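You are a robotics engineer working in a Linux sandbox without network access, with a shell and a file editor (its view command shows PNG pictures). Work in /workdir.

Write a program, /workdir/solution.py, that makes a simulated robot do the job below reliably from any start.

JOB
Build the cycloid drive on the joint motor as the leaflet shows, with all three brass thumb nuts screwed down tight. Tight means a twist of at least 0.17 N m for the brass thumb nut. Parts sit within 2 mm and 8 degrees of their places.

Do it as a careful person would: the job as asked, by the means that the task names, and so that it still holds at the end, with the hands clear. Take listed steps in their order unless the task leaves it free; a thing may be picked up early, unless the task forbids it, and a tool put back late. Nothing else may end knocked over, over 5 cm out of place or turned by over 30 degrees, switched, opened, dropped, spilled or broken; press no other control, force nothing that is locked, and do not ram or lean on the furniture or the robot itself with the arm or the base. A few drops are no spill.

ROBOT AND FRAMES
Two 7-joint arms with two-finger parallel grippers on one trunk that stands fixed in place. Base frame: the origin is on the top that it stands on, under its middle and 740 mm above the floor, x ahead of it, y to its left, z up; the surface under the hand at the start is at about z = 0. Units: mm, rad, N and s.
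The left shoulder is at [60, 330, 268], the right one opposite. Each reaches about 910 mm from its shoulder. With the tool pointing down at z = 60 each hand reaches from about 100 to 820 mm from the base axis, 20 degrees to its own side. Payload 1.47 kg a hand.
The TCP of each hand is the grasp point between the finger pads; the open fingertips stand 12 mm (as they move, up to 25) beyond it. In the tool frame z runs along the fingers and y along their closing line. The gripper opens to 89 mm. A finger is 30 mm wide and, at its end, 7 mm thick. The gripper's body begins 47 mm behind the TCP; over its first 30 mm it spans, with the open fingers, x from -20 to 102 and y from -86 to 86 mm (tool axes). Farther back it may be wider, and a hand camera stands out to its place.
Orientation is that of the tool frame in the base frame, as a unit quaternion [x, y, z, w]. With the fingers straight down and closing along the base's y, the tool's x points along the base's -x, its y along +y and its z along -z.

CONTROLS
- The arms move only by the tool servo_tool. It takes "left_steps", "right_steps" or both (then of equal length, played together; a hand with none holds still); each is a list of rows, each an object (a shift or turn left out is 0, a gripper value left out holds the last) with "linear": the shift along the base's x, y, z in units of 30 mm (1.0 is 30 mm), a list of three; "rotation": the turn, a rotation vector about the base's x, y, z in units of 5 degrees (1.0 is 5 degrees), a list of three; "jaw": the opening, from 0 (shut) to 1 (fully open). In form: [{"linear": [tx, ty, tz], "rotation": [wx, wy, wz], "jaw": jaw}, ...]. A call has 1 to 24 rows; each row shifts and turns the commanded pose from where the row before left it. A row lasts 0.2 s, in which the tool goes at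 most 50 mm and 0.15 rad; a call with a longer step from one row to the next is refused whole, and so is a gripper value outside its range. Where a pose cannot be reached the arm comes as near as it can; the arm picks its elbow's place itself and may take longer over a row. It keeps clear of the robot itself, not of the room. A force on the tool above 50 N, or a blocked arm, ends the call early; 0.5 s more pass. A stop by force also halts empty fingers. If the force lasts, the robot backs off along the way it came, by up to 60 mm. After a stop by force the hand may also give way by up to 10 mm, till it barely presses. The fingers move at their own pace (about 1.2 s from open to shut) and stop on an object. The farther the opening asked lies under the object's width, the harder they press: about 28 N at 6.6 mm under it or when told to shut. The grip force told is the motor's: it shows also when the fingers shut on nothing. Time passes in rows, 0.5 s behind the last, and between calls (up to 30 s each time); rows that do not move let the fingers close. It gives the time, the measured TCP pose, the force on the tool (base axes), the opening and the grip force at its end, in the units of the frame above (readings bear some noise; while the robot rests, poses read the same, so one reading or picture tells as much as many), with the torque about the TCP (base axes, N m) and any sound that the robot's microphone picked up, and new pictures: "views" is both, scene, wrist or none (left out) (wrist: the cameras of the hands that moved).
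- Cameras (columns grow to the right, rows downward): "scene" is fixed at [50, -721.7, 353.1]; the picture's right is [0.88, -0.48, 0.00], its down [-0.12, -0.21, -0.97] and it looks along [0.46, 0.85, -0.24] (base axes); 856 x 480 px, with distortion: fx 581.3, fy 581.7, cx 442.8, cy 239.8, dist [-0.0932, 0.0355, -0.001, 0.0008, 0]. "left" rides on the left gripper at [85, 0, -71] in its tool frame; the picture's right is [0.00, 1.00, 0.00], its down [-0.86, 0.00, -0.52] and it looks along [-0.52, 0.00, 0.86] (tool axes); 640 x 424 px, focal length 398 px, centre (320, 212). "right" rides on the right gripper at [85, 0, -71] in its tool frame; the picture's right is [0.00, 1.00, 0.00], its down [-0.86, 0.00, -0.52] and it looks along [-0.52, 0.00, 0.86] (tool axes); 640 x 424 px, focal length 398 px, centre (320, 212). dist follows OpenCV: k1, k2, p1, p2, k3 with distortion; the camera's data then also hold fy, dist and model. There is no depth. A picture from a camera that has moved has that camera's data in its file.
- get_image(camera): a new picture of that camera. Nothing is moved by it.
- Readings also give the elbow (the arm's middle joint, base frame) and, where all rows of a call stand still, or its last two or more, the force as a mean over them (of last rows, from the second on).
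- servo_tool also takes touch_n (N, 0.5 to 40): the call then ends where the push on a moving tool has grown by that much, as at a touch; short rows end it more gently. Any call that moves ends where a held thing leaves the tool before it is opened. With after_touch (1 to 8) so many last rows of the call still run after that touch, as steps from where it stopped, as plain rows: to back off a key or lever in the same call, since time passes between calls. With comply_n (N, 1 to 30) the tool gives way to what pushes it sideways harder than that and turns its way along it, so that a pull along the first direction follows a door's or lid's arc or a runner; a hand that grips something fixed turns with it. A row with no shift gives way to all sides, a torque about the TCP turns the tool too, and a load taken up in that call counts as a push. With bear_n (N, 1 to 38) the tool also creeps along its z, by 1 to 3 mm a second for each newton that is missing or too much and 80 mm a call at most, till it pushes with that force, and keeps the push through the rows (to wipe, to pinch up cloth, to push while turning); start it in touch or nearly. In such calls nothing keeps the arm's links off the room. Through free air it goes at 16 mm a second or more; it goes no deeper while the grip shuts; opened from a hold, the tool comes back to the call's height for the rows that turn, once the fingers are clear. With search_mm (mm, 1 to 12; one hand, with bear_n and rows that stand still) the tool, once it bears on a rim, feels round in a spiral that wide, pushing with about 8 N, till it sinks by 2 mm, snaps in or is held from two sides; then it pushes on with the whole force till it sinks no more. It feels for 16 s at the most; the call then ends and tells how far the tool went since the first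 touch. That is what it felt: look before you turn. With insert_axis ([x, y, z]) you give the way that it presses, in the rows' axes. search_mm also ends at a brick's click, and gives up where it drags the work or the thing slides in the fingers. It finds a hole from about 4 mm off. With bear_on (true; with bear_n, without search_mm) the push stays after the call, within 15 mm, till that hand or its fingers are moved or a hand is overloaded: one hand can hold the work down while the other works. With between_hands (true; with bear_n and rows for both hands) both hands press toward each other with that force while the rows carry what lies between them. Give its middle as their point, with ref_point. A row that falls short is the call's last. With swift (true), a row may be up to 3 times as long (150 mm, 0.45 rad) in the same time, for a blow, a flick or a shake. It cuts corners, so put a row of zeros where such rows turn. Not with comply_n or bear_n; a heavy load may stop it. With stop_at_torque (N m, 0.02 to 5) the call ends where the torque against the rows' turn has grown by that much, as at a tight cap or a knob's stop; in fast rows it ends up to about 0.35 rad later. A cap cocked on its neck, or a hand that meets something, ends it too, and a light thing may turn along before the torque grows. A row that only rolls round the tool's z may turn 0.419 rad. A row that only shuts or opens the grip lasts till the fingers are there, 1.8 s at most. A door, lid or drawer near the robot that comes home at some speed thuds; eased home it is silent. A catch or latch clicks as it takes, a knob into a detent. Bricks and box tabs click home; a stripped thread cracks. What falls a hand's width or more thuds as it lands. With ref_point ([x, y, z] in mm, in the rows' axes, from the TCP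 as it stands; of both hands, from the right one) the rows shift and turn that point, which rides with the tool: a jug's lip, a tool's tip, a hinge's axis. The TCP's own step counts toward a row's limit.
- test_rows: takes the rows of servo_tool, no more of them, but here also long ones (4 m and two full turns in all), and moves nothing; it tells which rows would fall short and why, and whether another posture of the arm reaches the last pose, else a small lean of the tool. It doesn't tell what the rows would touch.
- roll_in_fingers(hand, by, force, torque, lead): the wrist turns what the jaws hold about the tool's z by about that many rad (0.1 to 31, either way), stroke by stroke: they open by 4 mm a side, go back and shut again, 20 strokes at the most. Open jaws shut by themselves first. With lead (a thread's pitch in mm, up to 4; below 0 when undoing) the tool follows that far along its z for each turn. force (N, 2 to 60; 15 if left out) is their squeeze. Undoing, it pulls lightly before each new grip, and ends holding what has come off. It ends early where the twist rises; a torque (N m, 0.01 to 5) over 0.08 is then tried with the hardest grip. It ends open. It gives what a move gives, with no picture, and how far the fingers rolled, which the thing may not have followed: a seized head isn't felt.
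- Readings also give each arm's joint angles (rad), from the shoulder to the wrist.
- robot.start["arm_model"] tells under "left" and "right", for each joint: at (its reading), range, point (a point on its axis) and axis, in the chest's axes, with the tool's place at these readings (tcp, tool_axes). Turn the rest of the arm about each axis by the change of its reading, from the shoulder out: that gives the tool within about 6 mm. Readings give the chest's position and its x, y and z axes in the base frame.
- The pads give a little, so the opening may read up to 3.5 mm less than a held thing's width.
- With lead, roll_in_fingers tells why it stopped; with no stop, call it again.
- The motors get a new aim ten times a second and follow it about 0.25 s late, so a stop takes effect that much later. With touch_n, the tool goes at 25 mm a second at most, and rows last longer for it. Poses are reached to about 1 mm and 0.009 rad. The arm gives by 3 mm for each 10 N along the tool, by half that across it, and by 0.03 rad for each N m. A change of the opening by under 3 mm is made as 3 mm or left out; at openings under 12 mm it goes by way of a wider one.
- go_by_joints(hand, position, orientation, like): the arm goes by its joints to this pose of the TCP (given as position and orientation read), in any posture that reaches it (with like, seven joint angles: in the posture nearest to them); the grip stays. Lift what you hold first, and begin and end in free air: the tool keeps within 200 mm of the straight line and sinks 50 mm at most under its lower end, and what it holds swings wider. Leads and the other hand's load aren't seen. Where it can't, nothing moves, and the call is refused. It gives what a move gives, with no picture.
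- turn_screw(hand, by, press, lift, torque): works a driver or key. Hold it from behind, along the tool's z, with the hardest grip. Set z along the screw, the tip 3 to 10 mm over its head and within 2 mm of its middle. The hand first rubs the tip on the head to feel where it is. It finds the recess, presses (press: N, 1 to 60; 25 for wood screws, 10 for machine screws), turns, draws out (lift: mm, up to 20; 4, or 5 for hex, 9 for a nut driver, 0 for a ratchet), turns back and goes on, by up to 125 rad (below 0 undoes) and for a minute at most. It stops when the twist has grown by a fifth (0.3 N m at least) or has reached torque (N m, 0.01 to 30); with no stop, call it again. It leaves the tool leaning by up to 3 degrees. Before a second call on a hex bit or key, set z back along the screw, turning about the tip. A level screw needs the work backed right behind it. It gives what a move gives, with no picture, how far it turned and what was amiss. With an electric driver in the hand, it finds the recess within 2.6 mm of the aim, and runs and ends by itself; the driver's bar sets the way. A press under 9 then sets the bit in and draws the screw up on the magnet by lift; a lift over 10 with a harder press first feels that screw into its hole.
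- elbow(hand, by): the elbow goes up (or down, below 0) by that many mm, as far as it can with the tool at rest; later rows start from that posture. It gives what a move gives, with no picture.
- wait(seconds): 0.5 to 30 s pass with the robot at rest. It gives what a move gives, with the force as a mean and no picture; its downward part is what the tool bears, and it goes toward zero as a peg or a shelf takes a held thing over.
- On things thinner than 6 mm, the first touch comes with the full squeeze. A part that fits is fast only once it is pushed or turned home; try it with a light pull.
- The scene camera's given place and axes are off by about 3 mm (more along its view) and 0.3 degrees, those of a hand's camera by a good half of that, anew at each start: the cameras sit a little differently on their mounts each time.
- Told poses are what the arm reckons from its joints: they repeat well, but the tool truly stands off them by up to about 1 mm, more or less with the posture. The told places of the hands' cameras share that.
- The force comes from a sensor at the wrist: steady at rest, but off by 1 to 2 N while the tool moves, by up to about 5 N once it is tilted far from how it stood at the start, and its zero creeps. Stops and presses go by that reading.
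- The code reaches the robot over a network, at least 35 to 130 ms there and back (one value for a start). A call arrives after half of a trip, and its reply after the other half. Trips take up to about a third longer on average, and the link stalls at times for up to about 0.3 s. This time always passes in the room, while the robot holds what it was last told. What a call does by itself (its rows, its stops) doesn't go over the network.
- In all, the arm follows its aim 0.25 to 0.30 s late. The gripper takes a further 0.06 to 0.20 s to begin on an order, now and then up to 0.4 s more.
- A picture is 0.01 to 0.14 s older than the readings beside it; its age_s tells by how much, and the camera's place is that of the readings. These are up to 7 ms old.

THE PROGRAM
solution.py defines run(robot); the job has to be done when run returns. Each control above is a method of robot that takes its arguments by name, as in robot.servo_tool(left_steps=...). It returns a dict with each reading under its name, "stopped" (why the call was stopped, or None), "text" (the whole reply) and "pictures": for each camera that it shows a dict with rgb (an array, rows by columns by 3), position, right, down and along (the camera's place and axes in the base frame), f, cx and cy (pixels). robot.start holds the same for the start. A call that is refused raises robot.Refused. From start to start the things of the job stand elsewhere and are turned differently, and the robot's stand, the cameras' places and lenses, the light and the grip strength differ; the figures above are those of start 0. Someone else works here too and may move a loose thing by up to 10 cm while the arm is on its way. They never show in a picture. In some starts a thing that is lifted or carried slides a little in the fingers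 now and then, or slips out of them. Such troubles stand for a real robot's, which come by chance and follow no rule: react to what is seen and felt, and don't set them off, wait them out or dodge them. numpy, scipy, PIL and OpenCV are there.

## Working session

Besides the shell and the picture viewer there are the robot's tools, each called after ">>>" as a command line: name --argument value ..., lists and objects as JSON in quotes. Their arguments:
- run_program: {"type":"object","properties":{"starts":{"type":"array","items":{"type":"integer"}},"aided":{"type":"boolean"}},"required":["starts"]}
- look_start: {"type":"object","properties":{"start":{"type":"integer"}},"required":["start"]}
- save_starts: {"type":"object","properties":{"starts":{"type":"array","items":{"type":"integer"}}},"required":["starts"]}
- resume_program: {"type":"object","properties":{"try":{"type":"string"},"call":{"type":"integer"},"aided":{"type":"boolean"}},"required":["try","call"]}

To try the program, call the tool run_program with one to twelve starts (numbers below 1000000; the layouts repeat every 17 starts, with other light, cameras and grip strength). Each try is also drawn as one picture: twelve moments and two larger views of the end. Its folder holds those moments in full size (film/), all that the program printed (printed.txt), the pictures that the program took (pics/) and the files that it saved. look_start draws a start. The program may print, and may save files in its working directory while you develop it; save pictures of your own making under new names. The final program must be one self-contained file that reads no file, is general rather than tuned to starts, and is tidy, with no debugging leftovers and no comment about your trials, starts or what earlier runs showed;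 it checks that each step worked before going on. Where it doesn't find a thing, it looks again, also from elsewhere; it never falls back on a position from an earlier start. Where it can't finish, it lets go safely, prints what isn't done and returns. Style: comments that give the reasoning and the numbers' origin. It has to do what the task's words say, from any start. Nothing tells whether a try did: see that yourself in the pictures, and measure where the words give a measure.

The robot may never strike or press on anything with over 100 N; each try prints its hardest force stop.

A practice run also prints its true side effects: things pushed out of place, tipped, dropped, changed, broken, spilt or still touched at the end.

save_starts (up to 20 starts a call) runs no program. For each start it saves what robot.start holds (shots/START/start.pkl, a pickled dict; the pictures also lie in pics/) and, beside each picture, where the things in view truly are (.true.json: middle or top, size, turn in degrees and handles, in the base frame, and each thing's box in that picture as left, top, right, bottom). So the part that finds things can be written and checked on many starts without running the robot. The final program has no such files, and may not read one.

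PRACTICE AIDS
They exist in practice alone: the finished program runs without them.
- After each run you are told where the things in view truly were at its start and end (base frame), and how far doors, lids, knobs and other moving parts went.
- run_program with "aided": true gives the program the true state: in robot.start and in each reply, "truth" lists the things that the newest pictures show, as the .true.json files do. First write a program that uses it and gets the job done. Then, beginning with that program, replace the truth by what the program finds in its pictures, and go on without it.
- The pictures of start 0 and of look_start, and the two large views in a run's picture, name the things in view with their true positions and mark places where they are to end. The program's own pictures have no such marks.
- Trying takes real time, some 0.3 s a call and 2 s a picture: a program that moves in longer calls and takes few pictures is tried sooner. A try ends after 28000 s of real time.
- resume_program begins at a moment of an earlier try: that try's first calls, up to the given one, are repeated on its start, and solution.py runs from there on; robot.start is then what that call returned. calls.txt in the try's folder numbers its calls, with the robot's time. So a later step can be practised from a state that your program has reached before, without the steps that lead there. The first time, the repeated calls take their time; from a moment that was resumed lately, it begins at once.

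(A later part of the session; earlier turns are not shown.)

```bash
cd /workdir/dev; cat p2_view.py p3_shapes.py
```

```text
# ---------------------------------------------------------------- pictures

class View:
    """A picture of a hand camera, scaled so that the grey table reads 1 in all three colours."""

    def __init__(self, picture, place, axes, opening, mount):
        rgb = picture['rgb'].astype(np.float32)
        plain = (np.ptp(rgb, axis=2) < .25 * rgb.max(2)) & (rgb.min(2) > 30)
        grey = np.median(rgb[plain][::7], 0) if plain.mean() > .02 else rgb.mean() + 1
        self.image = cv2.GaussianBlur(rgb / grey, (0, 0), .6)
        self.focal, self.centre = picture['f'], np.array([picture['cx'], picture['cy']]) - .5
        self.hand = place, axes
        self.remount(mount)
        self.free = np.zeros(rgb.shape[:2], np.uint8)
        self.free[3:-3, 3:-3] = 1
        for box in finger_boxes(opening)[:6]:
            self.block(place + lattice(box[:2], box[2:4], box[4:]).reshape(-1, 3) @ axes.T, self.free)

    def remount(self, mount):
        """mount: how far the camera is off its nominal place, in its own axes (mm, mrad)."""
        place, axes = self.hand
        self.eye = place + axes @ (CAMERA_PLACE + CAMERA_AXES @ mount[:3])
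        self.axes = axes @ CAMERA_AXES @ spin(mount[3:] / 1000)

    def in_hand(self):
        """Goes over to the hand frame, in which a held part stands still."""
        place, axes = self.hand
        self.eye, self.axes = (self.eye - place) @ axes, axes.T @ self.axes
        return self

    def project(self, points):
        seen = (points - self.eye) @ self.axes
        return seen[..., :2] / np.maximum(seen[..., 2:], 1.) * self.focal + self.centre

    def ground(self, pixels, z):
        rays = np.c_[(pixels - self.centre) / self.focal, np.ones(len(pixels))] @ self.axes.T
        return self.eye + rays * (z - self.eye[2]) / np.minimum(rays[:, 2:], -.05)

    def block(self, corners, mask):
        """Clears from the mask what lies behind the convex body with these corners."""
        corners = corners[(corners - self.eye) @ self.axes[:, 2] > 15]
        if len(corners) > 2:
            cv2.fillConvexPoly(mask, cv2.convexHull(self.project(corners).round().astype(np.int32)), 0)

    def warmth(self):
        """About 0.5 on bronze, brass and orange, 0 on grey, -0.5 on blue, whatever the shade."""
        return (self.image[..., 0] - self.image[..., 2]) / (self.image.sum(2) + .25)

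    def hued(self, least, most):
        """Mask of the strongly coloured pixels with a hue between these (degrees)."""
        hue, saturation, value = cv2.split(cv2.cvtColor(self.image, cv2.COLOR_RGB2HSV))
        return (hue > least) & (hue < most) & (saturation > .5) & (value > .12)


def sample(image, pixels):
    flat = pixels.reshape(-1, 2).astype(np.float32)
    rows = np.resize(flat, (len(flat) // 1024 + 1, 1024, 2))  # remap takes no very long rows
    values = cv2.remap(image, rows, None, cv2.INTER_LINEAR)
    return values.reshape(-1, *image.shape[2:])[:len(flat)].reshape(*pixels.shape[:-1], *image.shape[2:])


# ---------------------------------------------------------------- shapes, and fitting them to pictures

# How the inner side of an edge differs from the outer: weights of red, green and blue, and whether the sign is known.
WARM, BLUE, RED = (1, 0, -1, 1), (-1, 0, 1, 1), (1, -1, 0, 1)
DARK, LIGHT, STEEL = (-.33, -.33, -.33, 1), (.33, .33, .33, 1), (.33, .33, .33, 0)

PINS = 40 * unit(np.arange(8) * TURN / 8)
POSTS = 63 * unit(np.arange(3) * TURN / 3)
HUB_PINS = 21 * unit(np.arange(7) * TURN / 7)
ECCENTRIC = 3.


def edges(points, outward, look, rise=0., along=None):
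    """One row for each point of an edge: its place, the way out of the body, the edge's direction and its look."""
    outward = np.c_[outward, np.full(len(points), rise)]
    along = np.cross([0, 0, 1], outward) if along is None else np.broadcast_to(along, points.shape)
    return np.c_[points, outward, along, np.tile(look, (len(points), 1))]


def curve_normals(curve):
    step = np.roll(curve, -1, 0) - np.roll(curve, 1, 0)
    return step[:, ::-1] * [1, -1] / np.linalg.norm(step, axis=1)[:, None]


def outline(curve, bottom, top, look, eye, ends=slice(None)):
    """Silhouette of a prism on an anticlockwise curve: the rims where just one of wall and end face shows."""
    curve, outward, rows = curve[ends], curve_normals(curve)[ends], []
    facing = ((eye[:2] - curve) * outward).sum(1) > 0
    for z, rise in ((bottom, -1), (top, 1)):
        rim = facing != ((eye[2] - z) * rise > 0)
        rows.append(edges(np.c_[curve, np.full(len(curve), z)], outward, look, rise / 2)[rim])
    return np.concatenate(rows)


def circle(radius, centre=(0, 0)):
    return centre + radius * unit(np.linspace(0, TURN, int(12 + 2.5 * abs(radius)), endpoint=False))


def ring(radius, z, look, eye):
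    """A circle on the top of a thing or, at z = 0, on its underside. With a radius below 0 the look lies outside it."""
    curve = circle(radius)
    rows = edges(np.c_[curve, np.full(len(curve), z)], curve / radius, look)
    return rows[:len(rows) if (eye[2] - z) * (1 if z else -1) > .2 * np.hypot(*eye[:2]) else 0]


def flanks(centre, radius, bottom, top, look, eye):
    """The two straight edges of a cylinder's silhouette; none where it is seen nearly end on."""
    to_eye = eye[:2] - centre
    distance = np.hypot(*to_eye)
    count = int((top - bottom) / 2.5 + 2) if distance > radius + .15 * abs(eye[2] - top) else 0
    outward = unit(bearing(to_eye) + np.repeat([-1, 1], count) * np.arccos(min(radius / distance, 1)))
    return edges(np.c_[centre + radius * outward, np.tile(np.linspace(bottom, top, count), 2)], outward, look, along=[0, 0, 1])


def barrel(radius, bottom, top, look, eye, centre=(0, 0)):
    """The whole silhouette of a cylinder."""
    return np.r_[outline(circle(radius, centre), bottom, top, look, eye), flanks(centre, radius, bottom + 1, top - 1, look, eye)]


def unhidden(rows, eye, cylinders):
    """Those edge points that none of the cylinders (x, y, radius, bottom, top) hides."""
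    rows, (x, y, radius, bottom, top) = np.concatenate(rows), np.array(cylinders, float).T
    start = rows[:, None, :3] + .8 * rows[:, None, 3:6] + .002 * (eye - rows[:, None, :3])
    ray, offset = eye - start, np.c_[x, y] - start[..., :2]
    enter, leave = np.sort([(z - start[..., 2]) / (ray[..., 2] + 1e-9) for z in (bottom, top)], 0).clip(0, 1)
    nearest = np.clip((offset * ray[..., :2]).sum(2) / (ray[..., :2] ** 2).sum(2), enter, leave)
    miss = np.linalg.norm(offset - nearest[..., None] * ray[..., :2], axis=2)
    return rows[~((leave > enter) & (miss < radius)).any(1)]


def motor_shape(eye):
    side = np.c_[np.full(28, 75.), np.linspace(-71, 71, 28)]
    plate = np.concatenate([side @ spin([0, 0, k * TURN / 4])[:2, :2].T for k in range(4)])
    deck = outline(circle(72), 38, 45.3, LIGHT, eye)
    behind = deck[:, :3] + (deck[:, :3] - eye) * (4 - deck[:, 2:3]) / (deck[:, 2:3] - eye[2])
    beyond = abs(behind[:, :2]).max(1) - 75
    deck[beyond > 0, 9:] = STEEL
    rows = [outline(plate, 0, 4, DARK, eye), deck[abs(beyond) > 3]]
    rows += [flanks(pin, 3, 48, 59, STEEL, eye) for pin in PINS] + [flanks(post, 6, 48, 67, STEEL, eye) for post in POSTS]
    return unhidden(rows, eye, [(0, 0, 72, 38, 45.3), (0, 0, 9, 46, 77)] + [(*pin, 3, 46, 63) for pin in PINS]
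                    + [(*post, 6, 46, 71) for post in POSTS] + [(*post, 3, 71, 89) for post in POSTS])


def cam_shape(eye):
    """The flanks and the near half of the top's rim; the foot is lost in its own shadow."""
    rim = ring(6.4, 59.3, LIGHT, eye)
    return np.r_[flanks((0, 0), 6.4, 47, 59, STEEL, eye), rim[rim[:, :2] @ eye[:2] > 0]]


def roller_shape(eye):
    return np.concatenate([barrel(6.7, .7, 13.2, WARM, eye)] + [ring(3.9, z, DARK, eye) for z in (0, 14)])


def nut_shape(eye):
    rows = [barrel(11.45, 4.8, 12.9, WARM, eye), barrel(7.8, .4, 4, WARM, eye), ring(7.6, 0, STEEL, eye)]
    return unhidden(rows + [ring(3.5, z, DARK, eye) for z in (0, 13)], eye, [(0, 0, 11.4, 4, 12.5), (0, 0, 7.6, .4, 5)])


def bearing_shape(eye, radius, height, seal, colour):
    return np.concatenate([barrel(radius - .2, .6, height - .8, STEEL, eye)]
                          + [ring(rim, z, colour, eye) for rim in (-seal[0], seal[1]) for z in (0, height)])


def small_bearing_shape(eye):
    return bearing_shape(eye, 11, 14, (8, 9.6), RED)


def large_bearing_shape(eye):
    return bearing_shape(eye, 18.5, 10, (14.3, 16.3), BLUE)


def lobes():
    """The cycloid that runs round eight rollers of radius 7 on the pin circle, with a lobe along x."""
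    angle = np.linspace(0, TURN, 140, endpoint=False)
    path = 40 * unit(angle) + ECCENTRIC * unit(8 * angle)
    normal = 40 * unit(angle) + 8 * ECCENTRIC * unit(8 * angle)
    return path - 7.65 * normal / np.linalg.norm(normal, axis=1)[:, None]


def disc_shape(eye):
    return unhidden([outline(lobes(), 0, 7.7, WARM, eye), ring(14.5, 18, STEEL, eye)], eye, [(0, 0, 14.8, 8, 18)])


def hub_shape(eye):
    rows = [barrel(26.8, 16, 20.5, STEEL, eye), ring(26.4, 21, STEEL, eye), ring(11, 50, STEEL, eye), flanks((0, 0), 12, 24, 47, STEEL, eye)]
    return unhidden(rows + [barrel(2.5, .6, 17, DARK, eye, pin) for pin in HUB_PINS], eye, [(0, 0, 26.8, 15.5, 20.9), (0, 0, 11.8, 21, 49.5)])


def cover_shape(eye):
    along = np.linspace(28, 61, 14)
    edge = np.c_[along, np.interp(along, [28, 63], [14.7, 10.2])]
    arm = np.r_[edge * [1, -1], [63, 0] + 10.2 * unit(np.linspace(-1.4, 1.4, 13)), edge[::-1]]
    rows = [outline(arm @ attitude(k * TURN / 3)[:2, :2].T, 0, 6, BLUE, eye, slice(1, -1)) for k in range(3)]
    return np.r_[unhidden(rows, eye, [(0, 0, 24.3, 0, 18)]), ring(24.3, 18, STEEL, eye), ring(18.9, 18, STEEL, eye)]


def sighted(view, shape, pose):
    """The shape's edge points that the view shows: place on the thing, pixel, outward normal in the picture, look."""
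    rows = shape((view.eye - pose[:3]) @ attitude(*pose[3:]))
    pixels, out, ahead = (view.project(placed(rows[:, :3] + shift, pose)) for shift in (0, .2 * rows[:, 3:6], .2 * rows[:, 6:9]))
    normals = (ahead - pixels)[:, ::-1] * [1, -1]
    normals *= np.sign((normals * (out - pixels)).sum(1))[:, None] / (np.linalg.norm(normals, axis=1)[:, None] + 1e-9)
    shown = (sample(view.free, pixels + 3 * normals) > 0) & (sample(view.free, pixels - 3 * normals) > 0)
    return rows[shown, :3], pixels[shown], normals[shown], rows[shown, 9:]


def contrast(view, pixels, normals, looks, span=1.):
    """How well the step across each pixel fits its look. The last axis but one of pixels runs over the edge points."""
    step = ((sample(view.image, pixels - span * normals) - sample(view.image, pixels + span * normals)) * looks[:, :3]).sum(-1)
    return np.where(looks[:, 3] > 0, step, abs(step))


def nearest_edges(view, pixels, normals, looks, reach):
    """Distance along the normals to the best edge within reach (px), and its strength; 0 where there is none."""
    offsets = np.arange(-reach - .5, reach + .6, .5)
    steps = contrast(view, pixels + offsets[:, None, None] * normals, normals, looks)
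    best = steps.argmax(0)
    middle = np.clip(best, 1, len(offsets) - 2)
    before, peak, after = (steps[middle + k, np.arange(len(best))] for k in (-1, 0, 1))
    shift = offsets[middle] + .25 * np.clip((before - after) / np.minimum(before - 2 * peak + after, -1e-6), -1, 1)
    return shift, np.where(best == middle, peak, 0)


FAINT = .02  # the least step that counts as an edge: a few times the grain of a blurred picture


def search(views, shape, poses, reach, depth=0., step=1.):
    """That one of the poses, shifted by up to reach sideways and depth in z, at which the shape's edges show best."""
    side = np.arange(-reach, reach + step / 2, step)
    shifts, found = lattice(side, side, np.arange(-depth, depth + 1, 2 * step)).reshape(-1, 1, 3), []
    for pose in poses:
        scores = 0
        for view in views:
            points, _, normals, looks = sighted(view, shape, pose)
            if len(points):
                span = max(1.5, .7 * step * view.focal / np.linalg.norm(view.eye - pose[:3]))
                steps = contrast(view, view.project(placed(points, pose) + shifts), normals, looks, span)
                scores = scores + np.tanh(steps / (5 * FAINT)).sum(1) / (len(points) + 10)
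        found.append((np.max(scores), *(pose[:3] + shifts[np.argmax(scores), 0]), *pose[3:]))
    return np.array(max(found)[1:])


def settle(views, shape, values, spread, arrange, reaches):
    """Robust least squares on the edges. arrange(values) sets the views up and gives the pose; spread is the prior.

    Blur makes a body look a little larger or smaller all round. That swell is fitted too, or it would pass for nearness.
    """
    first = values = np.r_[values, 0.]
    prior = np.r_[spread, .7] ** -2.
    for reach in reaches:
        pose = arrange(values[:-1])
        sights = [sighted(view, shape, pose) for view in views]
        shift, strength = np.concatenate([nearest_edges(view, *sight[1:], reach) for view, sight in zip(views, sights)], 1)
        shift -= values[-1]
        slopes = []
        for nudge in np.diag(np.minimum(spread, .01)):
            pose = arrange(values[:-1] + nudge)
            slopes.append(np.concatenate([((view.project(placed(points, pose)) - pixels) * normals).sum(1)
                                          for view, (points, pixels, normals, _) in zip(views, sights)]) / nudge.sum())
        slopes = np.array(slopes + [np.ones(len(shift))])
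        # Neighbouring points err alike, so they count as fewer than they are.
        weight = np.clip(strength / FAINT - 1, 0, 2) / (1 + (shift / (.35 * reach)) ** 2) * 2 / np.sqrt(len(shift) + 4)
        values = values + np.linalg.solve((slopes * weight) @ slopes.T + np.diag(prior),
                                          (slopes * weight) @ shift + (first - values) * prior)
    arrange(values[:-1])
    return values[:-1], ((strength > 2 * FAINT) & (abs(shift) < 1.2)).sum() / (len(shift) + 5)


def calibrate(views, motor):
    """The motor's pose and the camera's true mount, from views all round the motor."""
    def arrange(values):
        for view in views:
            view.remount(values[4:])
        return values[:4]

    spread = np.array([10, 10, .001, .1, 2, 2, 2, 3, 3, 3])
    values, share = settle(views, motor_shape, np.r_[motor, np.zeros(6)], spread, arrange, (16, 12, 9, 7, 5, 4, 3, 3, 2, 2, 2, 2))
    return values[:4], values[4:], share


def find_cam(views, motor):
    """The direction in which the cam stands off the motor's axis, in the motor's frame."""
    def pose(angle):
        return np.r_[placed(np.r_[ECCENTRIC * unit(angle[0]), 0], motor), 0]

    tries = [settle(views, cam_shape, np.array([angle]), np.array([.5]), pose, (3, 3, 2, 2)) for angle in np.arange(12) * TURN / 12]
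    return max(tries, key=lambda result: result[1])[0][0]


# ---------------------------------------------------------------- parts

# shape: its edges; solids: cylinders that hold it; width and grip: the diameter and height at which it is gripped;
# ledge: the top of what is wider below that; period: the turn after which it looks the same; entry and seat: the
# height of its underside where it first has to fit and where it rests; rests: the leans at which it lies still.
Kind = namedtuple('Kind', 'shape solids width grip ledge period entry seat rests')
COVER_SOLIDS = [(0, 0, 24.5, 0, 18), (0, 0, 29, 0, 6)] \
    + [(*(post * at / 63), radius, 0, 6) for post in POSTS for at, radius in ((32, 16), (48, 13.5), (63, 10.5))]
EITHER_END = (0, TURN / 4)  # rollers and bearings are the same both ways up
KINDS = {
    'roller': Kind(roller_shape, [(0, 0, 7, 0, 14)], 14, 7, 0, 0, 63, 46, EITHER_END),
    'small bearing': Kind(small_bearing_shape, [(0, 0, 11, 0, 14)], 22, 7, 0, 0, 60, 46, EITHER_END),
    'disc': Kind(disc_shape, [(0, 0, 36, 0, 8), (0, 0, 15, 0, 18)], 30, 14, 8, TURN / 7, 60, 46, (0,)),
    'hub': Kind(hub_shape, [(0, 0, 27, 0, 21), (0, 0, 12, 0, 50)], 24, 36, 21, TURN / 7, 64, 48, (0, 2.05, np.pi)),
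    'large bearing': Kind(large_bearing_shape, [(0, 0, 18.5, 0, 10)], 37, 5, 0, 0, 98, 69, EITHER_END),
    'cover': Kind(cover_shape, COVER_SOLIDS, 49, 12.5, 6, TURN / 3, 89, 71, (0,)),
    'nut': Kind(nut_shape, [(0, 0, 11.75, 4.5, 13), (0, 0, 8, 0, 4.5)], 23.5, 7.5, 0, 0, 89, 82.3, (0, TURN / 4, np.pi)),
}
MOTOR_SOLIDS = [(0, 0, 75, 0, 4), (0, 0, 72, 0, 46), (0, 0, 9.5, 46, 60), (0, 0, 3, 46, 77)] \
    + [(x, y, 25, 0, 7) for x in (-58, 58) for y in (-58, 58)] + [(*pin, 3, 46, 63) for pin in PINS] \
    + [(*post, radius, 46, top) for post in POSTS for radius, top in ((6, 71), (3, 89))]


def solids_at(solids, pose):
    solids = np.array(solids, float)
    base = placed(solids[:, [0, 1, 3]], pose)
    return np.c_[base[:, :2], solids[:, 2], base[:, 2], solids[:, 4] + pose[2]]


class Part:
    """A part at a pose of its underside's middle. One that is astray may lie on top of something, and askew."""

    def __init__(self, name, place, axes, astray=False):
        self.name, self.kind, self.astray = name, KINDS[name], astray
        self.place, self.axes, self.pose = place, axes, pose_of(place, axes)
        self.middle = place + self.kind.grip * axes[:, 2]  # the point that the fingers take between them
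        self.heading = bearing(axes[:, 0])
        self.tilt = min(self.pose[4], np.pi - self.pose[4]) if self.kind.rests is EITHER_END else self.pose[4]

    @classmethod
    def resting(cls, name, spot, yaw=0., lean=0., astray=False):
        """The part with its middle over the spot and its lowest point at the spot's height."""
        part = cls(name, np.zeros(3), attitude(yaw, lean))
        return cls(name, spot - np.r_[part.middle[:2], part.bottom()], part.axes, astray)

    def moved(self, place, axes):
        return Part(self.name, place + axes @ self.place, axes @ self.axes, self.astray)

    def held_at(self, place, axes):
        """The part in the frame of a hand with this place and these axes."""
        return self.moved(-place @ axes, axes.T)

    def points(self):
        return np.concatenate([drum(*solid) for solid in self.kind.solids]) @ self.axes.T + self.place

    def bottom(self):
        return self.points()[:, 2].min()

    def solids(self):
        if self.pose[4] < .05:
            return solids_at(self.kind.solids, self.pose)
        points = self.points()
        return [(*self.middle[:2], np.linalg.norm((points - self.middle)[:, :2], axis=1).max(), *np.sort(points[:, 2])[[0, -1]])]

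    def fitted(self, views, spread):
        """The part as it lies on its edges, and the share of the edges that bear it out.

        spread: how far it may be off along x, y and z, in tilt and in its turn about z.
        """
        def arrange(values):
            turn = spin(values[3:])
            return pose_of(self.middle + values[:3] + turn @ (self.place - self.middle), turn @ self.axes)

        spread = np.maximum(spread, 1e-4)[[0, 1, 2, 3, 3, 4]]
        values, share = settle(views, self.kind.shape, np.zeros(6), spread, arrange, (4, 4, 3, 3, 2, 2, 2))
        pose = arrange(values)
        return Part(self.name, pose[:3], attitude(*pose[3:]), self.astray), share

    def located(self, views, reach, spread, depth=0., turns=(0,)):
        """As fitted, after a search among these turns about the upright through its middle."""
        poses = [pose_of(self.middle + turn @ (self.place - self.middle), turn @ self.axes) for turn in map(attitude, turns)]
        pose = search(views, self.kind.shape, poses, reach, depth)
        return Part(self.name, pose[:3], attitude(*pose[3:]), self.astray).fitted(views, spread)

    def identified(self, views, reach):
        """As located, for the one of its ways of resting that fits best. A part that fell may lie in any of them."""
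        results, spot = [], np.r_[self.middle[:2], self.bottom() * self.astray]
        depth, spread = (6, (3, 3, 4, .1, .1)) if self.astray else (0, (3, 3, .4, 0, .1))
        for lean in self.kind.rests:
            turns = np.arange(0, self.kind.period + .01, .05) if lean in (0, np.pi) else np.arange(0, TURN, .25)
            part, share = Part.resting(self.name, spot, 0, lean, self.astray).located(views, reach, spread, depth, turns)
            results.append((share + .08 * (lean == 0), part, share))  # in doubt it stands upright, as nearly all do
        return max(results, key=lambda result: result[0])[1:]
```

```bash
cd /workdir/dev; cat p4_survey.py tail.py brief.sh exp_elbow.py ed.py
```

```text
# ---------------------------------------------------------------- finding things on the table

CELL = 2.
TABLE = lattice(np.arange(20, 760, CELL), np.arange(-540, 640, CELL))
LEAFLET_SLOPE = np.tan(np.radians(64))


def flatten(view, layer, z):
    """The layer as seen from above on the level z, on the cells of TABLE."""
    return sample(layer.astype(np.float32), view.project(np.dstack([TABLE, np.full(TABLE.shape[:2], z)])))


def annulus(inner, outer, order=0):
    steps = np.arange(-int(outer / CELL) - 1, int(outer / CELL) + 2) * CELL
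    offset = steps[:, None] + 1j * steps
    weight = np.clip(np.minimum(abs(offset) - inner, outer - abs(offset)) / CELL + .5, 0, 1)
    return weight / weight.sum() * np.exp(1j * order * np.angle(offset))


def ring_mean(flat, inner, outer):
    return cv2.filter2D(flat, -1, annulus(inner, outer).real)


def roundness(view, radius, z):
    """Near 1 where a circle of edges, light or dark, runs round a cell."""
    along_x, along_y = np.gradient(flatten(view, np.log(view.image.mean(2) + .1), z))
    doubled = (along_x + 1j * along_y) ** 2 / (along_x ** 2 + along_y ** 2 + .03 ** 2)
    kernel = annulus(radius - 1, radius + 1, 2)
    return cv2.filter2D(doubled.real, -1, kernel.real) + cv2.filter2D(doubled.imag, -1, kernel.imag)


def best_cell(scores, masks):
    """The cell with the best mean over the views that show it; lone views count less."""
    slack = np.ones((3, 3), np.uint8)  # the views agree to about one cell
    total = sum(cv2.dilate(score, slack) * mask for score, mask in zip(scores, masks))
    mean = cv2.GaussianBlur(total / (sum(masks) + .5), (0, 0), 1)
    return TABLE.reshape(-1, 2)[mean.argmax()], mean.max()


def find_motor(views):
    """The motor shows as a round deck over a black plate."""
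    scores = [roundness(view, 72, 45) + ring_mean(flatten(view, view.image.mean(2) < .35, 4), 70, 90) for view in views]
    return best_cell(scores, [ring_mean(flatten(view, view.free, 45), 0, 72) ** 2 for view in views])


def find_leaflet(views, motor):
    """Pose of the middle of the leaflet's front edge, by its two lower rows: pictures with blank paper between."""
    marks = np.array([(100, 30, 1), (100, 50, 1), (-75, 45, .5), (-120, 45, .5), (-97, 22, .5), (-97, 65, .5),
                      (175, 45, -1), (20, 45, -1), (-25, 45, -1), (-170, 45, -1)]
                     + [(across, 115, 1) for across in (-150, -50, 50, 150)]
                     + [(across, 125, -1) for across in (-195, -100, -8, 107)])  # across, height, inked or blank
    points = np.c_[marks[:, 1] / LEAFLET_SLOPE, marks[:, :2]]
    yaws = np.radians(np.arange(-12, 13, 2))
    places = lattice(np.arange(160, 320, 4), np.arange(-200, 200, 4), [0]).reshape(-1, 1, 1, 3) + [*motor[:2], 0]
    points = places + np.array([placed(points, [0, 0, 0, yaw]) for yaw in yaws])
    ink = seen = 0
    for view in views:
        mask = view.free.copy()
        view.block(drum(*motor[:2], 110, 0, 50), mask)
        darkest = view.image.min(2)
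        paper = cv2.morphologyEx(darkest, cv2.MORPH_CLOSE, np.ones((91, 91)))
        layer = cv2.GaussianBlur(np.clip(2 * (1 - darkest / (paper + .01)), 0, 1), (0, 0), 4)
        both = sample(np.dstack([layer * mask, mask]).astype(np.float32), view.project(points))
        ink, seen = ink + both[..., 0], seen + both[..., 1]
    score = ((ink + .1) / (seen + .3)) @ marks[:, 2] / 8
    i, j = np.unravel_index(score.argmax(), score.shape)
    return np.r_[places[i, 0, 0], yaws[j]]


def leaflet_points(pose):
    """The leaflet is an A3 sheet, 420 mm wide, that leans back over its own foot to a height of 265 mm."""
    across, z, back = lattice(np.linspace(-214, 214, 15), np.linspace(0, 265, 12), [0, 1]).reshape(-1, 3).T
    return placed(np.c_[np.where(back, 195 - z * 60 / 265, z / LEAFLET_SLOPE - 3), across, z], pose)


def fixed_solids(motor, leaflet):
    """Cylinders for all that stays: the robot, the motor, the leaflet as a flight of steps, and two things of the room.

    The wall stands 600 mm to the left of the motor, and another job's rig begins 440 mm to its right.
    """
    steps = [(back + 32, across, 40, 0, min((back + 22) * LEAFLET_SLOPE, 267))
             for back in range(0, 133, 22) for across in np.linspace(-190, 190, 11)]
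    room = [(motor[0], motor[1] + 5600, 5000, 0, 2000), (motor[0] + 110, motor[1] - 640, 200, 0, 130)]
    return np.concatenate([ROBOT, solids_at(MOTOR_SOLIDS, motor), solids_at(steps, leaflet), room])


def mask_without(view, bodies):
    """Mask of the pixels that show none of these convex bodies, nor the robot."""
    mask = view.free.copy()
    for body in bodies + [drum(*cylinder) for cylinder in ROBOT]:
        view.block(body, mask)
    return mask


def motor_bodies(motor):
    plate = placed(lattice([-76, 76], [-76, 76], [0, 4]).reshape(-1, 3), motor)
    return [plate, drum(*motor[:2], 74, 0, 46), drum(*motor[:2], 72, 46, 98)]


def coloured_patches(view, mask):
    """(name, x, y, yaw) of each whole warm or blue patch, told apart by its cross-section in mm2."""
    warmth, rim = view.warmth(), cv2.erode(mask, np.ones((3, 3), np.uint8)) == 0
    for colour, sizes in ((warmth > .2, (('roller', 100, 330), ('nut', 330, 800), ('disc', 1800, 5000))),
                          (warmth < -.25, (('cover', 2500, 8000),))):
        patches = cv2.morphologyEx(colour.astype(np.uint8), cv2.MORPH_CLOSE, np.ones((3, 3), np.uint8)) * mask
        for contour in cv2.findContours(patches, cv2.RETR_EXTERNAL, cv2.CHAIN_APPROX_NONE)[0]:
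            if len(contour) < 12 or rim[contour[:, 0, 1], contour[:, 0, 0]].mean() > .15:
                continue
            whole = contour if len(sizes) == 1 else cv2.convexHull(contour)  # the hull bridges glare on metal
            filled = cv2.drawContours(np.zeros_like(mask), [whole], 0, 1, -1)
            points = view.ground(np.argwhere(filled)[:, ::-1], 6)
            size = ((points - view.eye) @ view.axes[:, 2]) ** 3
            middle = np.average(points, 0, size)
            area = (size / np.linalg.norm(points - view.eye, axis=1)).sum() / view.focal ** 2
            spokes = ((points[:, :2] - middle[:2]) @ [1, 1j]) ** 3 @ size
            for name, least, most in sizes:
                if least < area <= most and patches[filled > 0].mean() > .45:
                    yield name, *middle[:2], np.angle(spokes) / 3


def seal(view, look, radius, z):
    """How much more of its colour the ring of a bearing's seal has than the steel inside and outside it."""
    flat = flatten(view, view.image @ np.float32(look[:3]) / (view.image.sum(2) + .5), z)
    steel = np.maximum(ring_mean(flat, 0, radius - 3), ring_mean(flat, radius + 3, radius + 6))
    return ring_mean(flat, radius - 1, radius + 1) - steel


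def colour(view, mask, hues, radius, z):
    return 2 * ring_mean(flatten(view, view.hued(*hues) * mask, z), 0, radius)


# How much each cell looks like a part that rests at the height z. In the scaled pictures bronze has a hue of 32 to 37
# degrees, brass 39 to 46, the disc 13 to 27 and the cover 211 to 216.
LIKENESS = {
    'hub': lambda view, mask, z: roundness(view, 27, z + 21) + roundness(view, 12, z + 50),
    'large bearing': lambda view, mask, z:
        roundness(view, 18.5, z + 7) + roundness(view, 12, z + 10) + 5 * seal(view, BLUE, 15.2, z + 10),
    'small bearing': lambda view, mask, z:
        roundness(view, 11, z + 9) + roundness(view, 6.5, z + 14) + 5 * seal(view, RED, 8.8, z + 14),
    'roller': lambda view, mask, z: colour(view, mask, (29, 50), 7, z + 7),
    'nut': lambda view, mask, z: colour(view, mask, (36, 55), 11, z + 8),
    'disc': lambda view, mask, z: colour(view, mask, (8, 28), 35, z + 6),
    'cover': lambda view, mask, z: colour(view, mask, (200, 225), 32, z + 8),
}


def likeliest(name, views, masks, zone, levels):
    """(quality, x, y, z) of the place in the zone that looks most like the part. Only at its true height do views agree."""
    _, _, radius, _, top = KINDS[name].solids[0]
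    results = []
    for z in levels:
        shown = [ring_mean(flatten(view, mask, z + top), 0, radius) ** 4 * zone for view, mask in zip(views, masks)]
        place, quality = best_cell([LIKENESS[name](view, mask, z) for view, mask in zip(views, masks)], shown)
        results.append((quality, *place, z))
    return max(results)


def commonest(patches, zone):
    """(x, y, yaw) on which the most patches within the zone agree, or None."""
    votes = np.reshape(patches, (-1, 3))
    if len(votes):
        cells = ((votes[:, :2] - TABLE[0, 0]) / CELL).round()
        votes = votes[sample(zone.astype(np.uint8), cells[:, ::-1]) > 0]
    if not len(votes):
        return None
    near = np.linalg.norm(votes[:, None, :2] - votes[:, :2], axis=2) < 10
    group = votes[near[near.sum(1).argmax()]]
    return *np.median(group[:, :2], 0), bearing(unit(3 * group[:, 2]).sum(0)) / 3


# ======== development logging
import pickle, time
np.set_printoptions(suppress=True, precision=2, linewidth=200)
LOG=open('log.txt','w'); PICS={}; TRUTH={}; STATE={'t':0,'n':0}
def log(*a): print(f"[{STATE['n']} {STATE['t']:.0f}]",*a,file=LOG,flush=True)
def _wrap(owner,name,show):
    f=owner[name] if isinstance(owner,dict) else getattr(owner,name)
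    def g(*a,**k):
        try: r=f(*a,**k)
        except (Missed,Trouble) as e:
            if not getattr(e,'told',0): log(name,'RAISED',repr(e)); e.told=1
            raise
        m=show(r,*a,**k)
        if m is not None: log(name,m)
        return r
    if isinstance(owner,dict): owner[name]=g
    else: setattr(owner,name,g)
class Spy:
    def __init__(s,r): s.r=r; s.start=r.start; s.Refused=r.Refused
    def __getattr__(s,n):
        def f(**k):
            try: o=getattr(s.r,n)(**k)
            except s.Refused as e: log('REFUSED',n,e); raise
            STATE['t']=o.get('t',STATE['t']); STATE['n']+=1
            for t in o.get('truth',[]) or []: TRUTH[t['name'],tuple(t['centre']),t['yaw'],t.get('tilt')]=dict(t,n=STATE['n'])
            side=k.get('hand') or ('left' if 'left_steps' in k else 'right')
            if 'left_elbow' in o and o['left_elbow'][1]>STATE.get('elbow',(-999,))[0]: STATE['elbow']=(o['left_elbow'][1],STATE['n'],o['left_position'])
            if n=='get_image': STATE['pic']=o['pictures'][k['camera']]; STATE['truth']=o.get('truth')
            elif n=='test_rows':
                if 'every' not in o['text']: log('  test',side,o['text'][:110])
            elif o.get('stopped') or n not in('servo_tool','wait') or 'sound' in o['text']:
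                log('  ',n,side,{a:b for a,b in k.items() if 'steps' not in a and a not in('hand','position','orientation','like')},o[side+'_position'],o[side+'_force'],o[side+'_gripper_width'],(o['stopped'] or '')[:90],[l for l in o['text'].split('\n') if any(w in l for w in ('sound','rolled','went'))])
            return o
        return f
def _look(v,arm):
    p=dict(STATE['pic']); p.update(tcp=arm.place,axes=arm.axes,w=arm.opening,side=arm.side,mount=arm.mount,truth=STATE['truth']); PICS[STATE['n']]=p; v.n=STATE['n']
_wrap(Arm,'look',_look)
def _d(p): return f'{p.name}{"*"*p.astray} {p.middle} tilt {p.tilt:.2f} yaw {p.pose[3] if p.tilt>.5 else p.heading:.2f}'
def _located(r,part,views,*a,**k):
    v=views[-1]; hand=bool(np.linalg.norm(v.eye[:2]-[85,0])<8)
    PICS[v.n].setdefault('fits',[]).append((part.name,part.pose,r[0].pose,r[1],hand))
    return f'{"hand " if hand else ""}{_d(r[0])} d {r[0].middle-part.middle} share {r[1]:.2f}'
_wrap(Part,'located',_located)
_wrap(Part,'identified',lambda r,p,*a:f'{_d(r[0])} share {r[1]:.2f}')
_wrap(Arm,'home_in',lambda r,a,g:f'{a.place-g[:3]}' if abs((a.place-g[:3])[:2]).max()>.6 else None)
_wrap(Arm,'play',lambda r,a,*b,**k:f'{r} {a.place}' if r and 'short' in r else None)
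_wrap(Workplace,'calibrate',lambda r,j,a:f'{a.side} motor {a.motor[:2]} {a.motor[3]:.4f} mount {a.mount} cam {np.degrees(bearing(j.cam)):.1f} leaflet {j.leaflet}')
_wrap(Workplace,'sort_out',lambda r,j,v:f'{len(j.loose)}/{sum(j.wanted.values())} '+' '.join(f'{p.name[:2]}({p.pose[0]:.0f},{p.pose[1]:.0f})' for p in j.loose))
_wrap(globals(),'likeliest',lambda r,n,*a:f'{n} {np.array(r)}')
_wrap(Workplace,'hunt',lambda r,j,n,v:_d(j.loose[-1]) if j.loose else 'nothing')
_wrap(Workplace,'travel',lambda r,j,a,g,*b,**k:None if r else f'no {a.side} {g}')
_wrap(Picker,'approach',lambda r,j,p:_d(p)+(f' {r.arm.side} {r.pose} cost {r.cost:.1f} elbow {r.arm.elbow} swing {r.arm.swing():.0f}' if r else ' NONE'))
_wrap(Picker,'examine',lambda r,*a:'REPLAN' if r[1] is None else None)
_wrap(Picker,'pick',lambda r,j,n:f'{_d(r.held)} w {r.opening} at {r.place}' if r else 'None')
_wrap(Picker,'set_aside',lambda r,j,a:f'{_d(j.loose[-1])} hand {a.pose()}')
_wrap(Job,'carry',lambda r,j,a,s:None if r else 'False')
_wrap(Job,'insert',lambda r,j,a,s:f'{s.name} {r} yaw {a.yaw:.2f} off {a.place+a.axes@a.held.place-s.place} w {a.opening}')
_wrap(Job,'put_on',lambda r,*a:None)
_run=run
def run(robot):
    t0=time.process_time()
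    try: _run(Spy(robot))
    finally:
        for p in PICS.values(): p['rgb']=cv2.imencode('.png',p['rgb'])[1]
        pickle.dump((PICS,list(TRUTH.values())),open('P.pkl','wb')); log('cpu',round(time.process_time()-t0),'elbow y',STATE.get('elbow'))
for d in "$@"; do echo "== $d"; grep -v "   test" /workdir/runs/$d/log.txt | awk '
/calibrate/ {if (ENVIRON["CAL"]) print substr($0,1,150); next}
/sort_out/ {print $1,$2,$3,$4; next}
/left the tool|False|RAISED|REFUSED|REPLAN|NONE|set_aside|hunt|pick None|cpu|fell short|sound|blocked|above 50/ {print substr($0,1,190); next}
/roll_in/ {s=$0; sub(/\{.*\}/,"",s); if (ENVIRON["ROLL"]) print substr(s,1,200); next}
/ identified | located hand/ {if ($NF<0.5) print substr($0,1,150); next}
/search_mm/ {n++}
/go_by_joints/ {g++}
END {print "searches",n+0,"joints",g+0}'; done
def _run(robot):
    j=Job(robot)
    for a in j.arms[::-1]: j.park(a)
    a=j.arms[0]; D=[]
    def to(x,y,z,t,lean):
        p=np.array([x,y,z,0,lean],float); p[3]=a.outward(p)+t
        way=a.through([p],35); ys=[]
        for i in range(0,len(way),5):
            s=a.go(way[i:i+5]); w=robot.wait(seconds=.5); D.append((way[i:i+5],w['left_joint angles'],w['left_elbow'])); ys.append(w['left_elbow'][1])
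            if s: break
        log((x,y,t,lean),s,'max y',max(ys),a.elbow,f'swing {a.swing():.0f}',w['left_joint angles'])
    for post in ([-.5,-.55,.35,2.19,.2,1.45,-.2],[-1.0,-.7,.85,2.19,.55,1.45,-.4]):
        POSTURE['left']=post; a.go([PARKED['left']]); a.take_posture(); w=robot.wait(seconds=.5); D.append((None,w['left_joint angles'],w['left_elbow'])); log('posture',a.elbow,w['left_joint angles'])
        for t in ((220,187,220,0,0),(330,0,200,0,0),(150,239,220,0,-.45),(290,205,200,0,-.3),(330,0,200,-1.5,0),(230,130,200,-1.5,0),(240,100,180,-1.5,1.15),(330,0,200,1.5,0),(330,450,200,0,0),(230,130,200,1.5,0),(330,0,200,0,0)): to(*t)
    pickle.dump(D,open('D.pkl','wb'))
def sub(file,old,new,count=1):
    s=open('/workdir/dev/'+file).read()
    assert s.count(old)>=1,(file,old)
    assert count==0 or s.count(old)==count,(file,old,s.count(old))
    open('/workdir/dev/'+file,'w').write(s.replace(old,new))
def between(file,a,b,new):
    s=open('/workdir/dev/'+file).read(); i=s.index(a); j=s.index(b,i+1) if b else len(s)
    open('/workdir/dev/'+file,'w').write(s[:i]+new+s[j:])
```

```bash
cd /workdir; ls runs | tail -12; tail -3 runs/023_start*/log.txt | cut -c1-200; grep -n "" runs/023_start9/log.txt | sed -n '1,12p' | cut -c1-220; head -12 runs/023_start9/calls.txt | cut -c1-250
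```

```text
016_start7
017_start7
018_start0
019_start0
020_start0
021_start0
022_start0
023_start10
023_start14
023_start8
023_start9
024_start7
1:[2 4]    go_by_joints right {} [400.4, -339.9, 359.6] [0.2, -0.1, -0.1] 88.8  []
2:[4 9]    go_by_joints left {} [400.3, 340.0, 360.3] [-0.2, 0.0, 0.3] 88.8  []
3:[47 62] calibrate left motor [334.08 -69.2 ] 0.0026 mount [-1.39 -0.92  1.2  -0.   -1.18 -0.3 ] cam -90.7 leaflet [558.  38.   0.   0.]
4:[50 71]    go_by_joints left {} [399.8, 340.1, 359.8] [-0.1, 0.4, 0.3] 0.0  []
5:[66 91] calibrate right motor [335.14 -70.11] 0.0024 mount [ 1.37 -1.02 -0.31  0.01  0.92  0.14] cam -85.1 leaflet [558.  38.   0.   0.]
6:[66 91] likeliest hub [   1.04  148.   -242.      0.  ]
7:[66 91] likeliest large bearing [  1.17 214.   -82.     0.  ]
8:[66 91] likeliest small bearing [   1.36  326.   -372.      0.  ]
9:[66 91] sort_out 16/16 co(407,-328) di(158,35) nu(379,209) nu(514,38) nu(459,-92) ro(282,81) ro(297,304) ro(435,47) ro(522,-46) ro(148,239) ro(181,245) ro(231,249) ro(286,-186) hu(148,-242) la(214,-82) sm(326,-372)
10:[69 103] approach roller [ 286.31 -186.27    7.  ] tilt 0.00 yaw -1.01 right [ 286.31 -186.27   28.1     0.52    0.  ] cost -12.1 elbow [-106.9 -333.   514.9] swing 87
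11:[71 104] located roller [ 286.77 -185.98    7.  ] tilt 0.00 yaw 0.00 d [ 0.45  0.29 -0.  ] share 0.89
12:[71 104] located roller [ 284.91 -187.1     7.  ] tilt 1.57 yaw -1.02 d [-1.41 -0.83  0.  ] share 0.56
1 1.0 s servo_tool
2 4.5 s go_by_joints
3 5.6 s servo_tool
4 8.9 s go_by_joints
5 10.4 s servo_tool
6 11.5 s wait
7 11.6 s get_image
8 13.8 s servo_tool
9 14.9 s wait
10 15.0 s get_image
11 17.0 s servo_tool
12 18.1 s waittail: option used in invalid context -- 3
```

```bash
cd /workdir; tail -60 runs/023_start9/log.txt | cut -c1-230; cat runs/024_start*/log.txt | cut -c1-220
```

```text
[314 412] play RAISED Missed()
[318 421]    go_by_joints left {} [400.3, 339.6, 360.4] [-0.6, 0.0, 0.0] 0.0  []
[344 450] likeliest hub [   0.96  148.   -242.      0.  ]
[344 450] likeliest large bearing [  1.34 214.   -82.     0.  ]
[344 450] likeliest small bearing [   1.34  326.   -372.      0.  ]
[344 450] sort_out 10/10 co(407,-329) di(159,36) nu(380,209) nu(460,-92) nu(514,38) ro(192,171) ro(298,304) hu(148,-242) la(214,-82) sm(326,-372)
[347 459] approach roller [192.06 171.14   7.  ] tilt 0.00 yaw -0.49 left [192.06 171.14  28.1   -0.79   0.  ] cost -9.0 elbow [-184.1  372.2  433.1] swing -160
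[349 460] located roller [192.4  171.67   7.01] tilt 0.00 yaw -0.00 d [0.34 0.53 0.01] share 0.41
[349 460] located roller [192.38 171.61   7.  ] tilt 1.57 yaw -2.06 d [ 0.32  0.48 -0.  ] share 0.89
[349 460] identified roller [192.38 171.61   7.  ] tilt 1.57 yaw -2.06 share 0.89
[352 463] located roller [192.34 171.71   7.  ] tilt 0.00 yaw -0.00 d [-0.04  0.09 -0.  ] share 0.36
[352 463] located roller [192.35 171.71   7.06] tilt 1.57 yaw 1.04 d [-0.03  0.1   0.06] share 0.92
[352 463] identified roller [192.35 171.71   7.06] tilt 1.57 yaw 1.04 share 0.92
[353 464] examine REPLAN
[354 466] pick None
[357 472]    go_by_joints left {} [399.9, 339.6, 359.9] [-0.4, 0.0, 0.2] 24.0  []
[360 478] approach roller [192.35 171.71   7.06] tilt 1.57 yaw 1.04 left [187.3  163.08  28.16  -2.1    0.  ] cost -5.5 elbow [-152.   423.   454.8] swing -112
[362 479] located roller [191.9  171.51   7.  ] tilt 0.00 yaw -0.00 d [-0.45 -0.2  -0.  ] share 0.59
[362 479] located roller [191.92 171.59   6.98] tilt 1.57 yaw 1.01 d [-0.43 -0.12 -0.02] share 0.74
[362 479] identified roller [191.92 171.59   6.98] tilt 1.57 yaw 1.01 share 0.74
[365 482] located roller [191.89 171.7    7.05] tilt 0.00 yaw -0.00 d [-0.03  0.11  0.05] share 0.59
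[365 482] located roller [192.   171.9    7.02] tilt 1.57 yaw -2.11 d [0.08 0.32 0.02] share 0.76
[365 482] identified roller [192.   171.9    7.02] tilt 1.57 yaw -2.11 share 0.76
[371 490] pick roller [-10.13   0.   -21.53] tilt 1.57 yaw -0.00 w 14.0 at [187.4 163.   44.5]
[373 492]    servo_tool left {} [190.9, 158.5, 46.8] [-0.5, 0.3, -0.1] 14.0 stopped in row 4 (left hand): the arm was blocked (forearm on something outside); the comm []
[375 496]    servo_tool left {} [259.0, 54.0, 48.9] [-0.6, -0.1, 0.4] 14.0 stopped in row 12 (left hand): the arm was blocked (forearm on something outside); the com []
[375 496] travel no left [223.14 100.08  43.31  -2.     1.15]
[377 499]    servo_tool left {} [251.2, 60.5, 48.8] [-0.4, -0.1, 0.2] 14.0 stopped in row 4 (left hand): the arm was blocked (forearm on something outside); the comm []
[379 502]    servo_tool left {} [258.4, 54.2, 46.1] [-0.5, -0.1, 0.1] 14.0 stopped in row 7 (left hand): the arm was blocked (forearm on something outside); the comm []
[379 502] travel no left [212.91 120.5   43.31  -2.5    1.15]
[381 504]    servo_tool left {} [262.2, 69.2, 45.6] [-0.4, -0.1, 0.1] 14.0 stopped in row 4 (left hand): the arm was blocked (forearm on something outside); the comm []
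[383 507]    servo_tool left {} [309.3, 74.0, 46.0] [-0.7, -0.1, -0.2] 14.0 stopped in row 6 (left hand): the arm was blocked (forearm on something outside); the comm []
[383 507] travel no left [267.99 175.05  43.31  -2.2    1.15]
[385 509]    servo_tool left {} [283.1, 89.5, 44.8] [-0.4, -0.2, -0.1] 14.0 stopped in row 5 (left hand): the arm was blocked (forearm on something outside); the comm []
[388 514]    servo_tool left {'touch_n': 3} [254.0, 114.9, 35.2] [-0.6, -0.1, 0.0] 14.0 stopped in row 6 (left hand): the arm was blocked (forearm on something outside); the comm []
[390 517] set_aside roller [240.27 102.84   7.  ] tilt 0.00 yaw 0.74 hand [305.55 162.64  59.99  -2.4    1.15]
[392 519]    servo_tool left {} [302.8, 158.4, 63.3] [-0.5, -0.2, 0.2] 26.0 stopped in row 2 (left hand): the arm was blocked (forearm on something outside); the comm []
[396 532]    go_by_joints left {} [399.9, 339.8, 359.8] [-0.5, 0.1, 0.1] 26.0  []
[398 536] approach roller [240.27 102.84   7.  ] tilt 0.00 yaw 0.74 left [240.27 102.84  28.1   -0.79   0.  ] cost -12.4 elbow [-125.   312.2  499.9] swing -156
[400 537] located roller [245.08 107.16   7.  ] tilt 0.00 yaw 0.00 d [4.82 4.33 0.  ] share 0.82
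[400 537] located roller [243.67 108.58   7.  ] tilt 1.57 yaw 0.76 d [3.4  5.75 0.  ] share 0.56
[400 537] identified roller [245.08 107.16   7.  ] tilt 0.00 yaw 0.00 share 0.82
[403 540] located roller [245.21 107.58   7.06] tilt 0.00 yaw -0.00 d [0.13 0.42 0.06] share 0.79
[403 540] located roller [244.17 108.47   6.98] tilt 1.57 yaw 0.83 d [-0.91  1.31 -0.02] share 0.48
[403 540] identified roller [245.21 107.58   7.06] tilt 0.00 yaw -0.00 share 0.79
[408 547] pick roller [ -0.32  -0.   -21.44] tilt 0.00 yaw 0.79 w 14.0 at [244.9 107.6  44.5]
[410 548] located hand roller [ -0.56   0.22 -21.46] tilt 0.00 yaw 0.79 d [-0.24  0.22 -0.02] share 0.89
[414 554] located hand roller [ -0.58   0.18 -21.49] tilt 0.00 yaw 0.79 d [-0.02 -0.04 -0.02] share 0.89
[416 558]    servo_tool left {'touch_n': 4} [334.8, -109.9, 74.1] [-0.8, 0.2, 0.7] 14.0 stopped in row 10 (left hand): the force on the tool changed by as much as was asked; the  []
[416 558] insert roller True yaw -0.91 off [ 0.29 -0.19 -0.39] w 14.0
[420 562] located roller [ 334.28 -109.18   52.32] tilt 0.00 yaw 0.00 d [ 0.09  0.02 -0.68] share 0.85
[422 568]    servo_tool left {} [439.9, 181.7, 360.2] [-0.4, 0.1, -0.1] 18.8 stopped in row 23 (left hand): the arm was blocked (forearm on something outside); the com []
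[424 571]    servo_tool left {} [438.1, 185.3, 361.2] [-0.5, 0.1, 0.0] 18.8 stopped in row 3 (left hand): the arm was blocked (forearm on something outside); the comm []
[424 571] travel no left [400. 340. 360.   0.   0.]
[425 572] REFUSED go_by_joints it found no way there; nothing moved
[427 574]    servo_tool left {} [437.3, 194.0, 362.1] [-0.4, 0.0, 0.2] 18.8 stopped in row 3 (left hand): the arm was blocked (forearm on something outside); the comm []
[429 576]    servo_tool left {} [434.9, 202.1, 362.6] [-0.3, 0.0, 0.2] 18.8 stopped in row 3 (left hand): the arm was blocked (forearm on something outside); the comm []
[429 576] travel no left [400. 340. 360.   0.   0.]
[431 580]    go_by_joints left {} [399.9, 339.9, 359.8] [-0.3, 0.1, -0.2] 18.8  []
[431 580] cpu 27 elbow y (444.9, 422, [439.9, 181.7, 360.2])
[2 4]    go_by_joints right {} [400.4, -339.9, 360.1] [-0.2, 0.1, 0.1] 88.8  []
[4 9]    go_by_joints left {} [400.0, 340.0, 359.6] [-0.1, 0.4, 0.4] 88.8  []
[6 10]    go_by_joints left {} [399.8, 339.9, 359.5] [0.0, 0.5, 0.3] 88.8  []
[7 12] posture [-18.  280.  551.1] [-0.414, -0.485, 0.286, 2.1, 0.131, 1.511, -0.168]
[11 17] (220, 187, 0, 0) None max y 340.1 [-179.1  340.1  445.1] swing -152 [0.136, -1.087, 0.447, 2.772, 0.398, 1.422, -0.435]
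[15 22] (330, 0, 0, 0) None max y 288.1 [ 37.  281.8 561. ] swing -48 [-0.15, -0.204, 0.991, 2.239, 0.197, 1.025, -0.155]
[19 27] (150, 239, 0, -0.45) None max y 331.0 [-160.   330.9  468. ] swing -156 [0.122, -0.979, 0.52, 2.697, 0.239, 1.782, -0.452]
[21 30] (290, 205, 0, -0.3) None max y 280.0 [-41.9 279.9 543.2] swing -92 [-0.188, -0.531, 0.606, 2.496, 0.244, 1.407, -0.271]
[29 39] (330, 0, -1.5, 0) None max y 301.1 [ 54.  298.1 563.9] swing -25 [0.195, -0.138, 0.668, 2.243, 0.099, 1.014, -1.576]
[31 42] (230, 130, -1.5, 0) None max y 370.1 [-118.2  370.1  502.8] swing -110 [0.349, -0.808, 0.454, 2.721, 0.349, 1.197, -1.827]
[35 47] (240, 100, -1.5, 1.15) None max y 361.0 [ 96.9 323.  563. ] swing 25 [0.354, -0.049, -0.131, 2.529, 0.841, 1.567, -2.609]
[47 63] (330, 0, 1.5, 0) None max y 378.0 [-64.  160.9 479. ] swing -203 [-0.691, -0.813, 1.309, 2.187, 0.808, 1.319, 0.871]
[55 73] (330, 450, 0, 0) None max y 187.1 [  3.  185.9 522.1] swing -109 [-1.021, -0.693, 0.539, 2.639, 0.37, 1.145, -0.323]
[61 80] (230, 130, 1.5, 0) None max y 194.9 [-184.1  195.9  373. ] swing -273 [-0.36, -1.319, 0.888, 2.649, 0.852, 1.639, 0.651]
[67 88] (330, 0, 0, 0) None max y 190.0 [-47.1 187.  506. ] swing -173 [-0.639, -0.67, 1.316, 2.197, 0.693, 1.234, -0.539]
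[69 91]    go_by_joints left {} [399.6, 339.6, 360.5] [0.2, 0.7, -0.3] 88.8  []
[70 92] posture [ 11.  185.9 524. ] [-1.026, -0.663, 0.675, 2.082, 0.398, 1.602, -0.443]
[74 98] (220, 187, 0, 0) None max y 225.0 [-195.  225.  381.] swing -248 [-0.272, -1.316, 0.674, 2.737, 0.649, 1.635, -0.759]
[78 102] (330, 0, 0, 0) None max y 172.0 [-66.9 149.  468. ] swing -213 [-0.723, -0.869, 1.311, 2.18, 0.853, 1.363, -0.668]
[82 108] (150, 239, 0, -0.45) None max y 238.1 [-185.1  238.1  410. ] swing -238 [-0.222, -1.203, 0.74, 2.679, 0.375, 1.89, -0.763]
[84 110] (290, 205, 0, -0.3) None max y 173.0 [-66.9 173.1 487. ] swing -198 [-0.674, -0.836, 0.974, 2.47, 0.518, 1.552, -0.588]
[92 120] (330, 0, -1.5, 0) None max y 254.8 [  9.  256.  552.2] swing -86 [-0.398, -0.326, 1.199, 2.236, 0.353, 1.054, -1.785]
[94 123] (230, 130, -1.5, 0) None max y 312.1 [-155.   313.1  473.2] swing -175 [0.072, -0.937, 0.679, 2.704, 0.548, 1.297, -2.019]
[98 128] (240, 100, -1.5, 1.15) None max y 317.9 [ 98.1 317.9 563. ] swing 22 [-0.03, -0.047, 0.25, 2.527, 0.848, 1.574, -2.634]
[110 143] (330, 0, 1.5, 0) None max y 319.0 [-75.2 129.1 441. ] swing -232 [-0.768, -0.988, 1.29, 2.168, 0.941, 1.457, 0.771]
[118 154] (330, 450, 0, 0) None max y 155.0 [ 29.  154.9 506.9] swing -147 [-1.206, -0.77, 0.691, 2.627, 0.496, 1.199, -0.449]
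[124 161] (230, 130, 1.5, 0) None max y 167.2 [-179.   167.1  340.1] swing -288 [-0.457, -1.429, 0.906, 2.639, 0.915, 1.745, 0.571]
[130 168] (330, 0, 0, 0) None max y 158.0 [-67.9 146.9 465. ] swing -215 [-0.73, -0.883, 1.307, 2.176, 0.864, 1.375, -0.674]
[130 168] cpu 0 elbow y (521.9, 1, [370.3, 277.8, 330.1])
```

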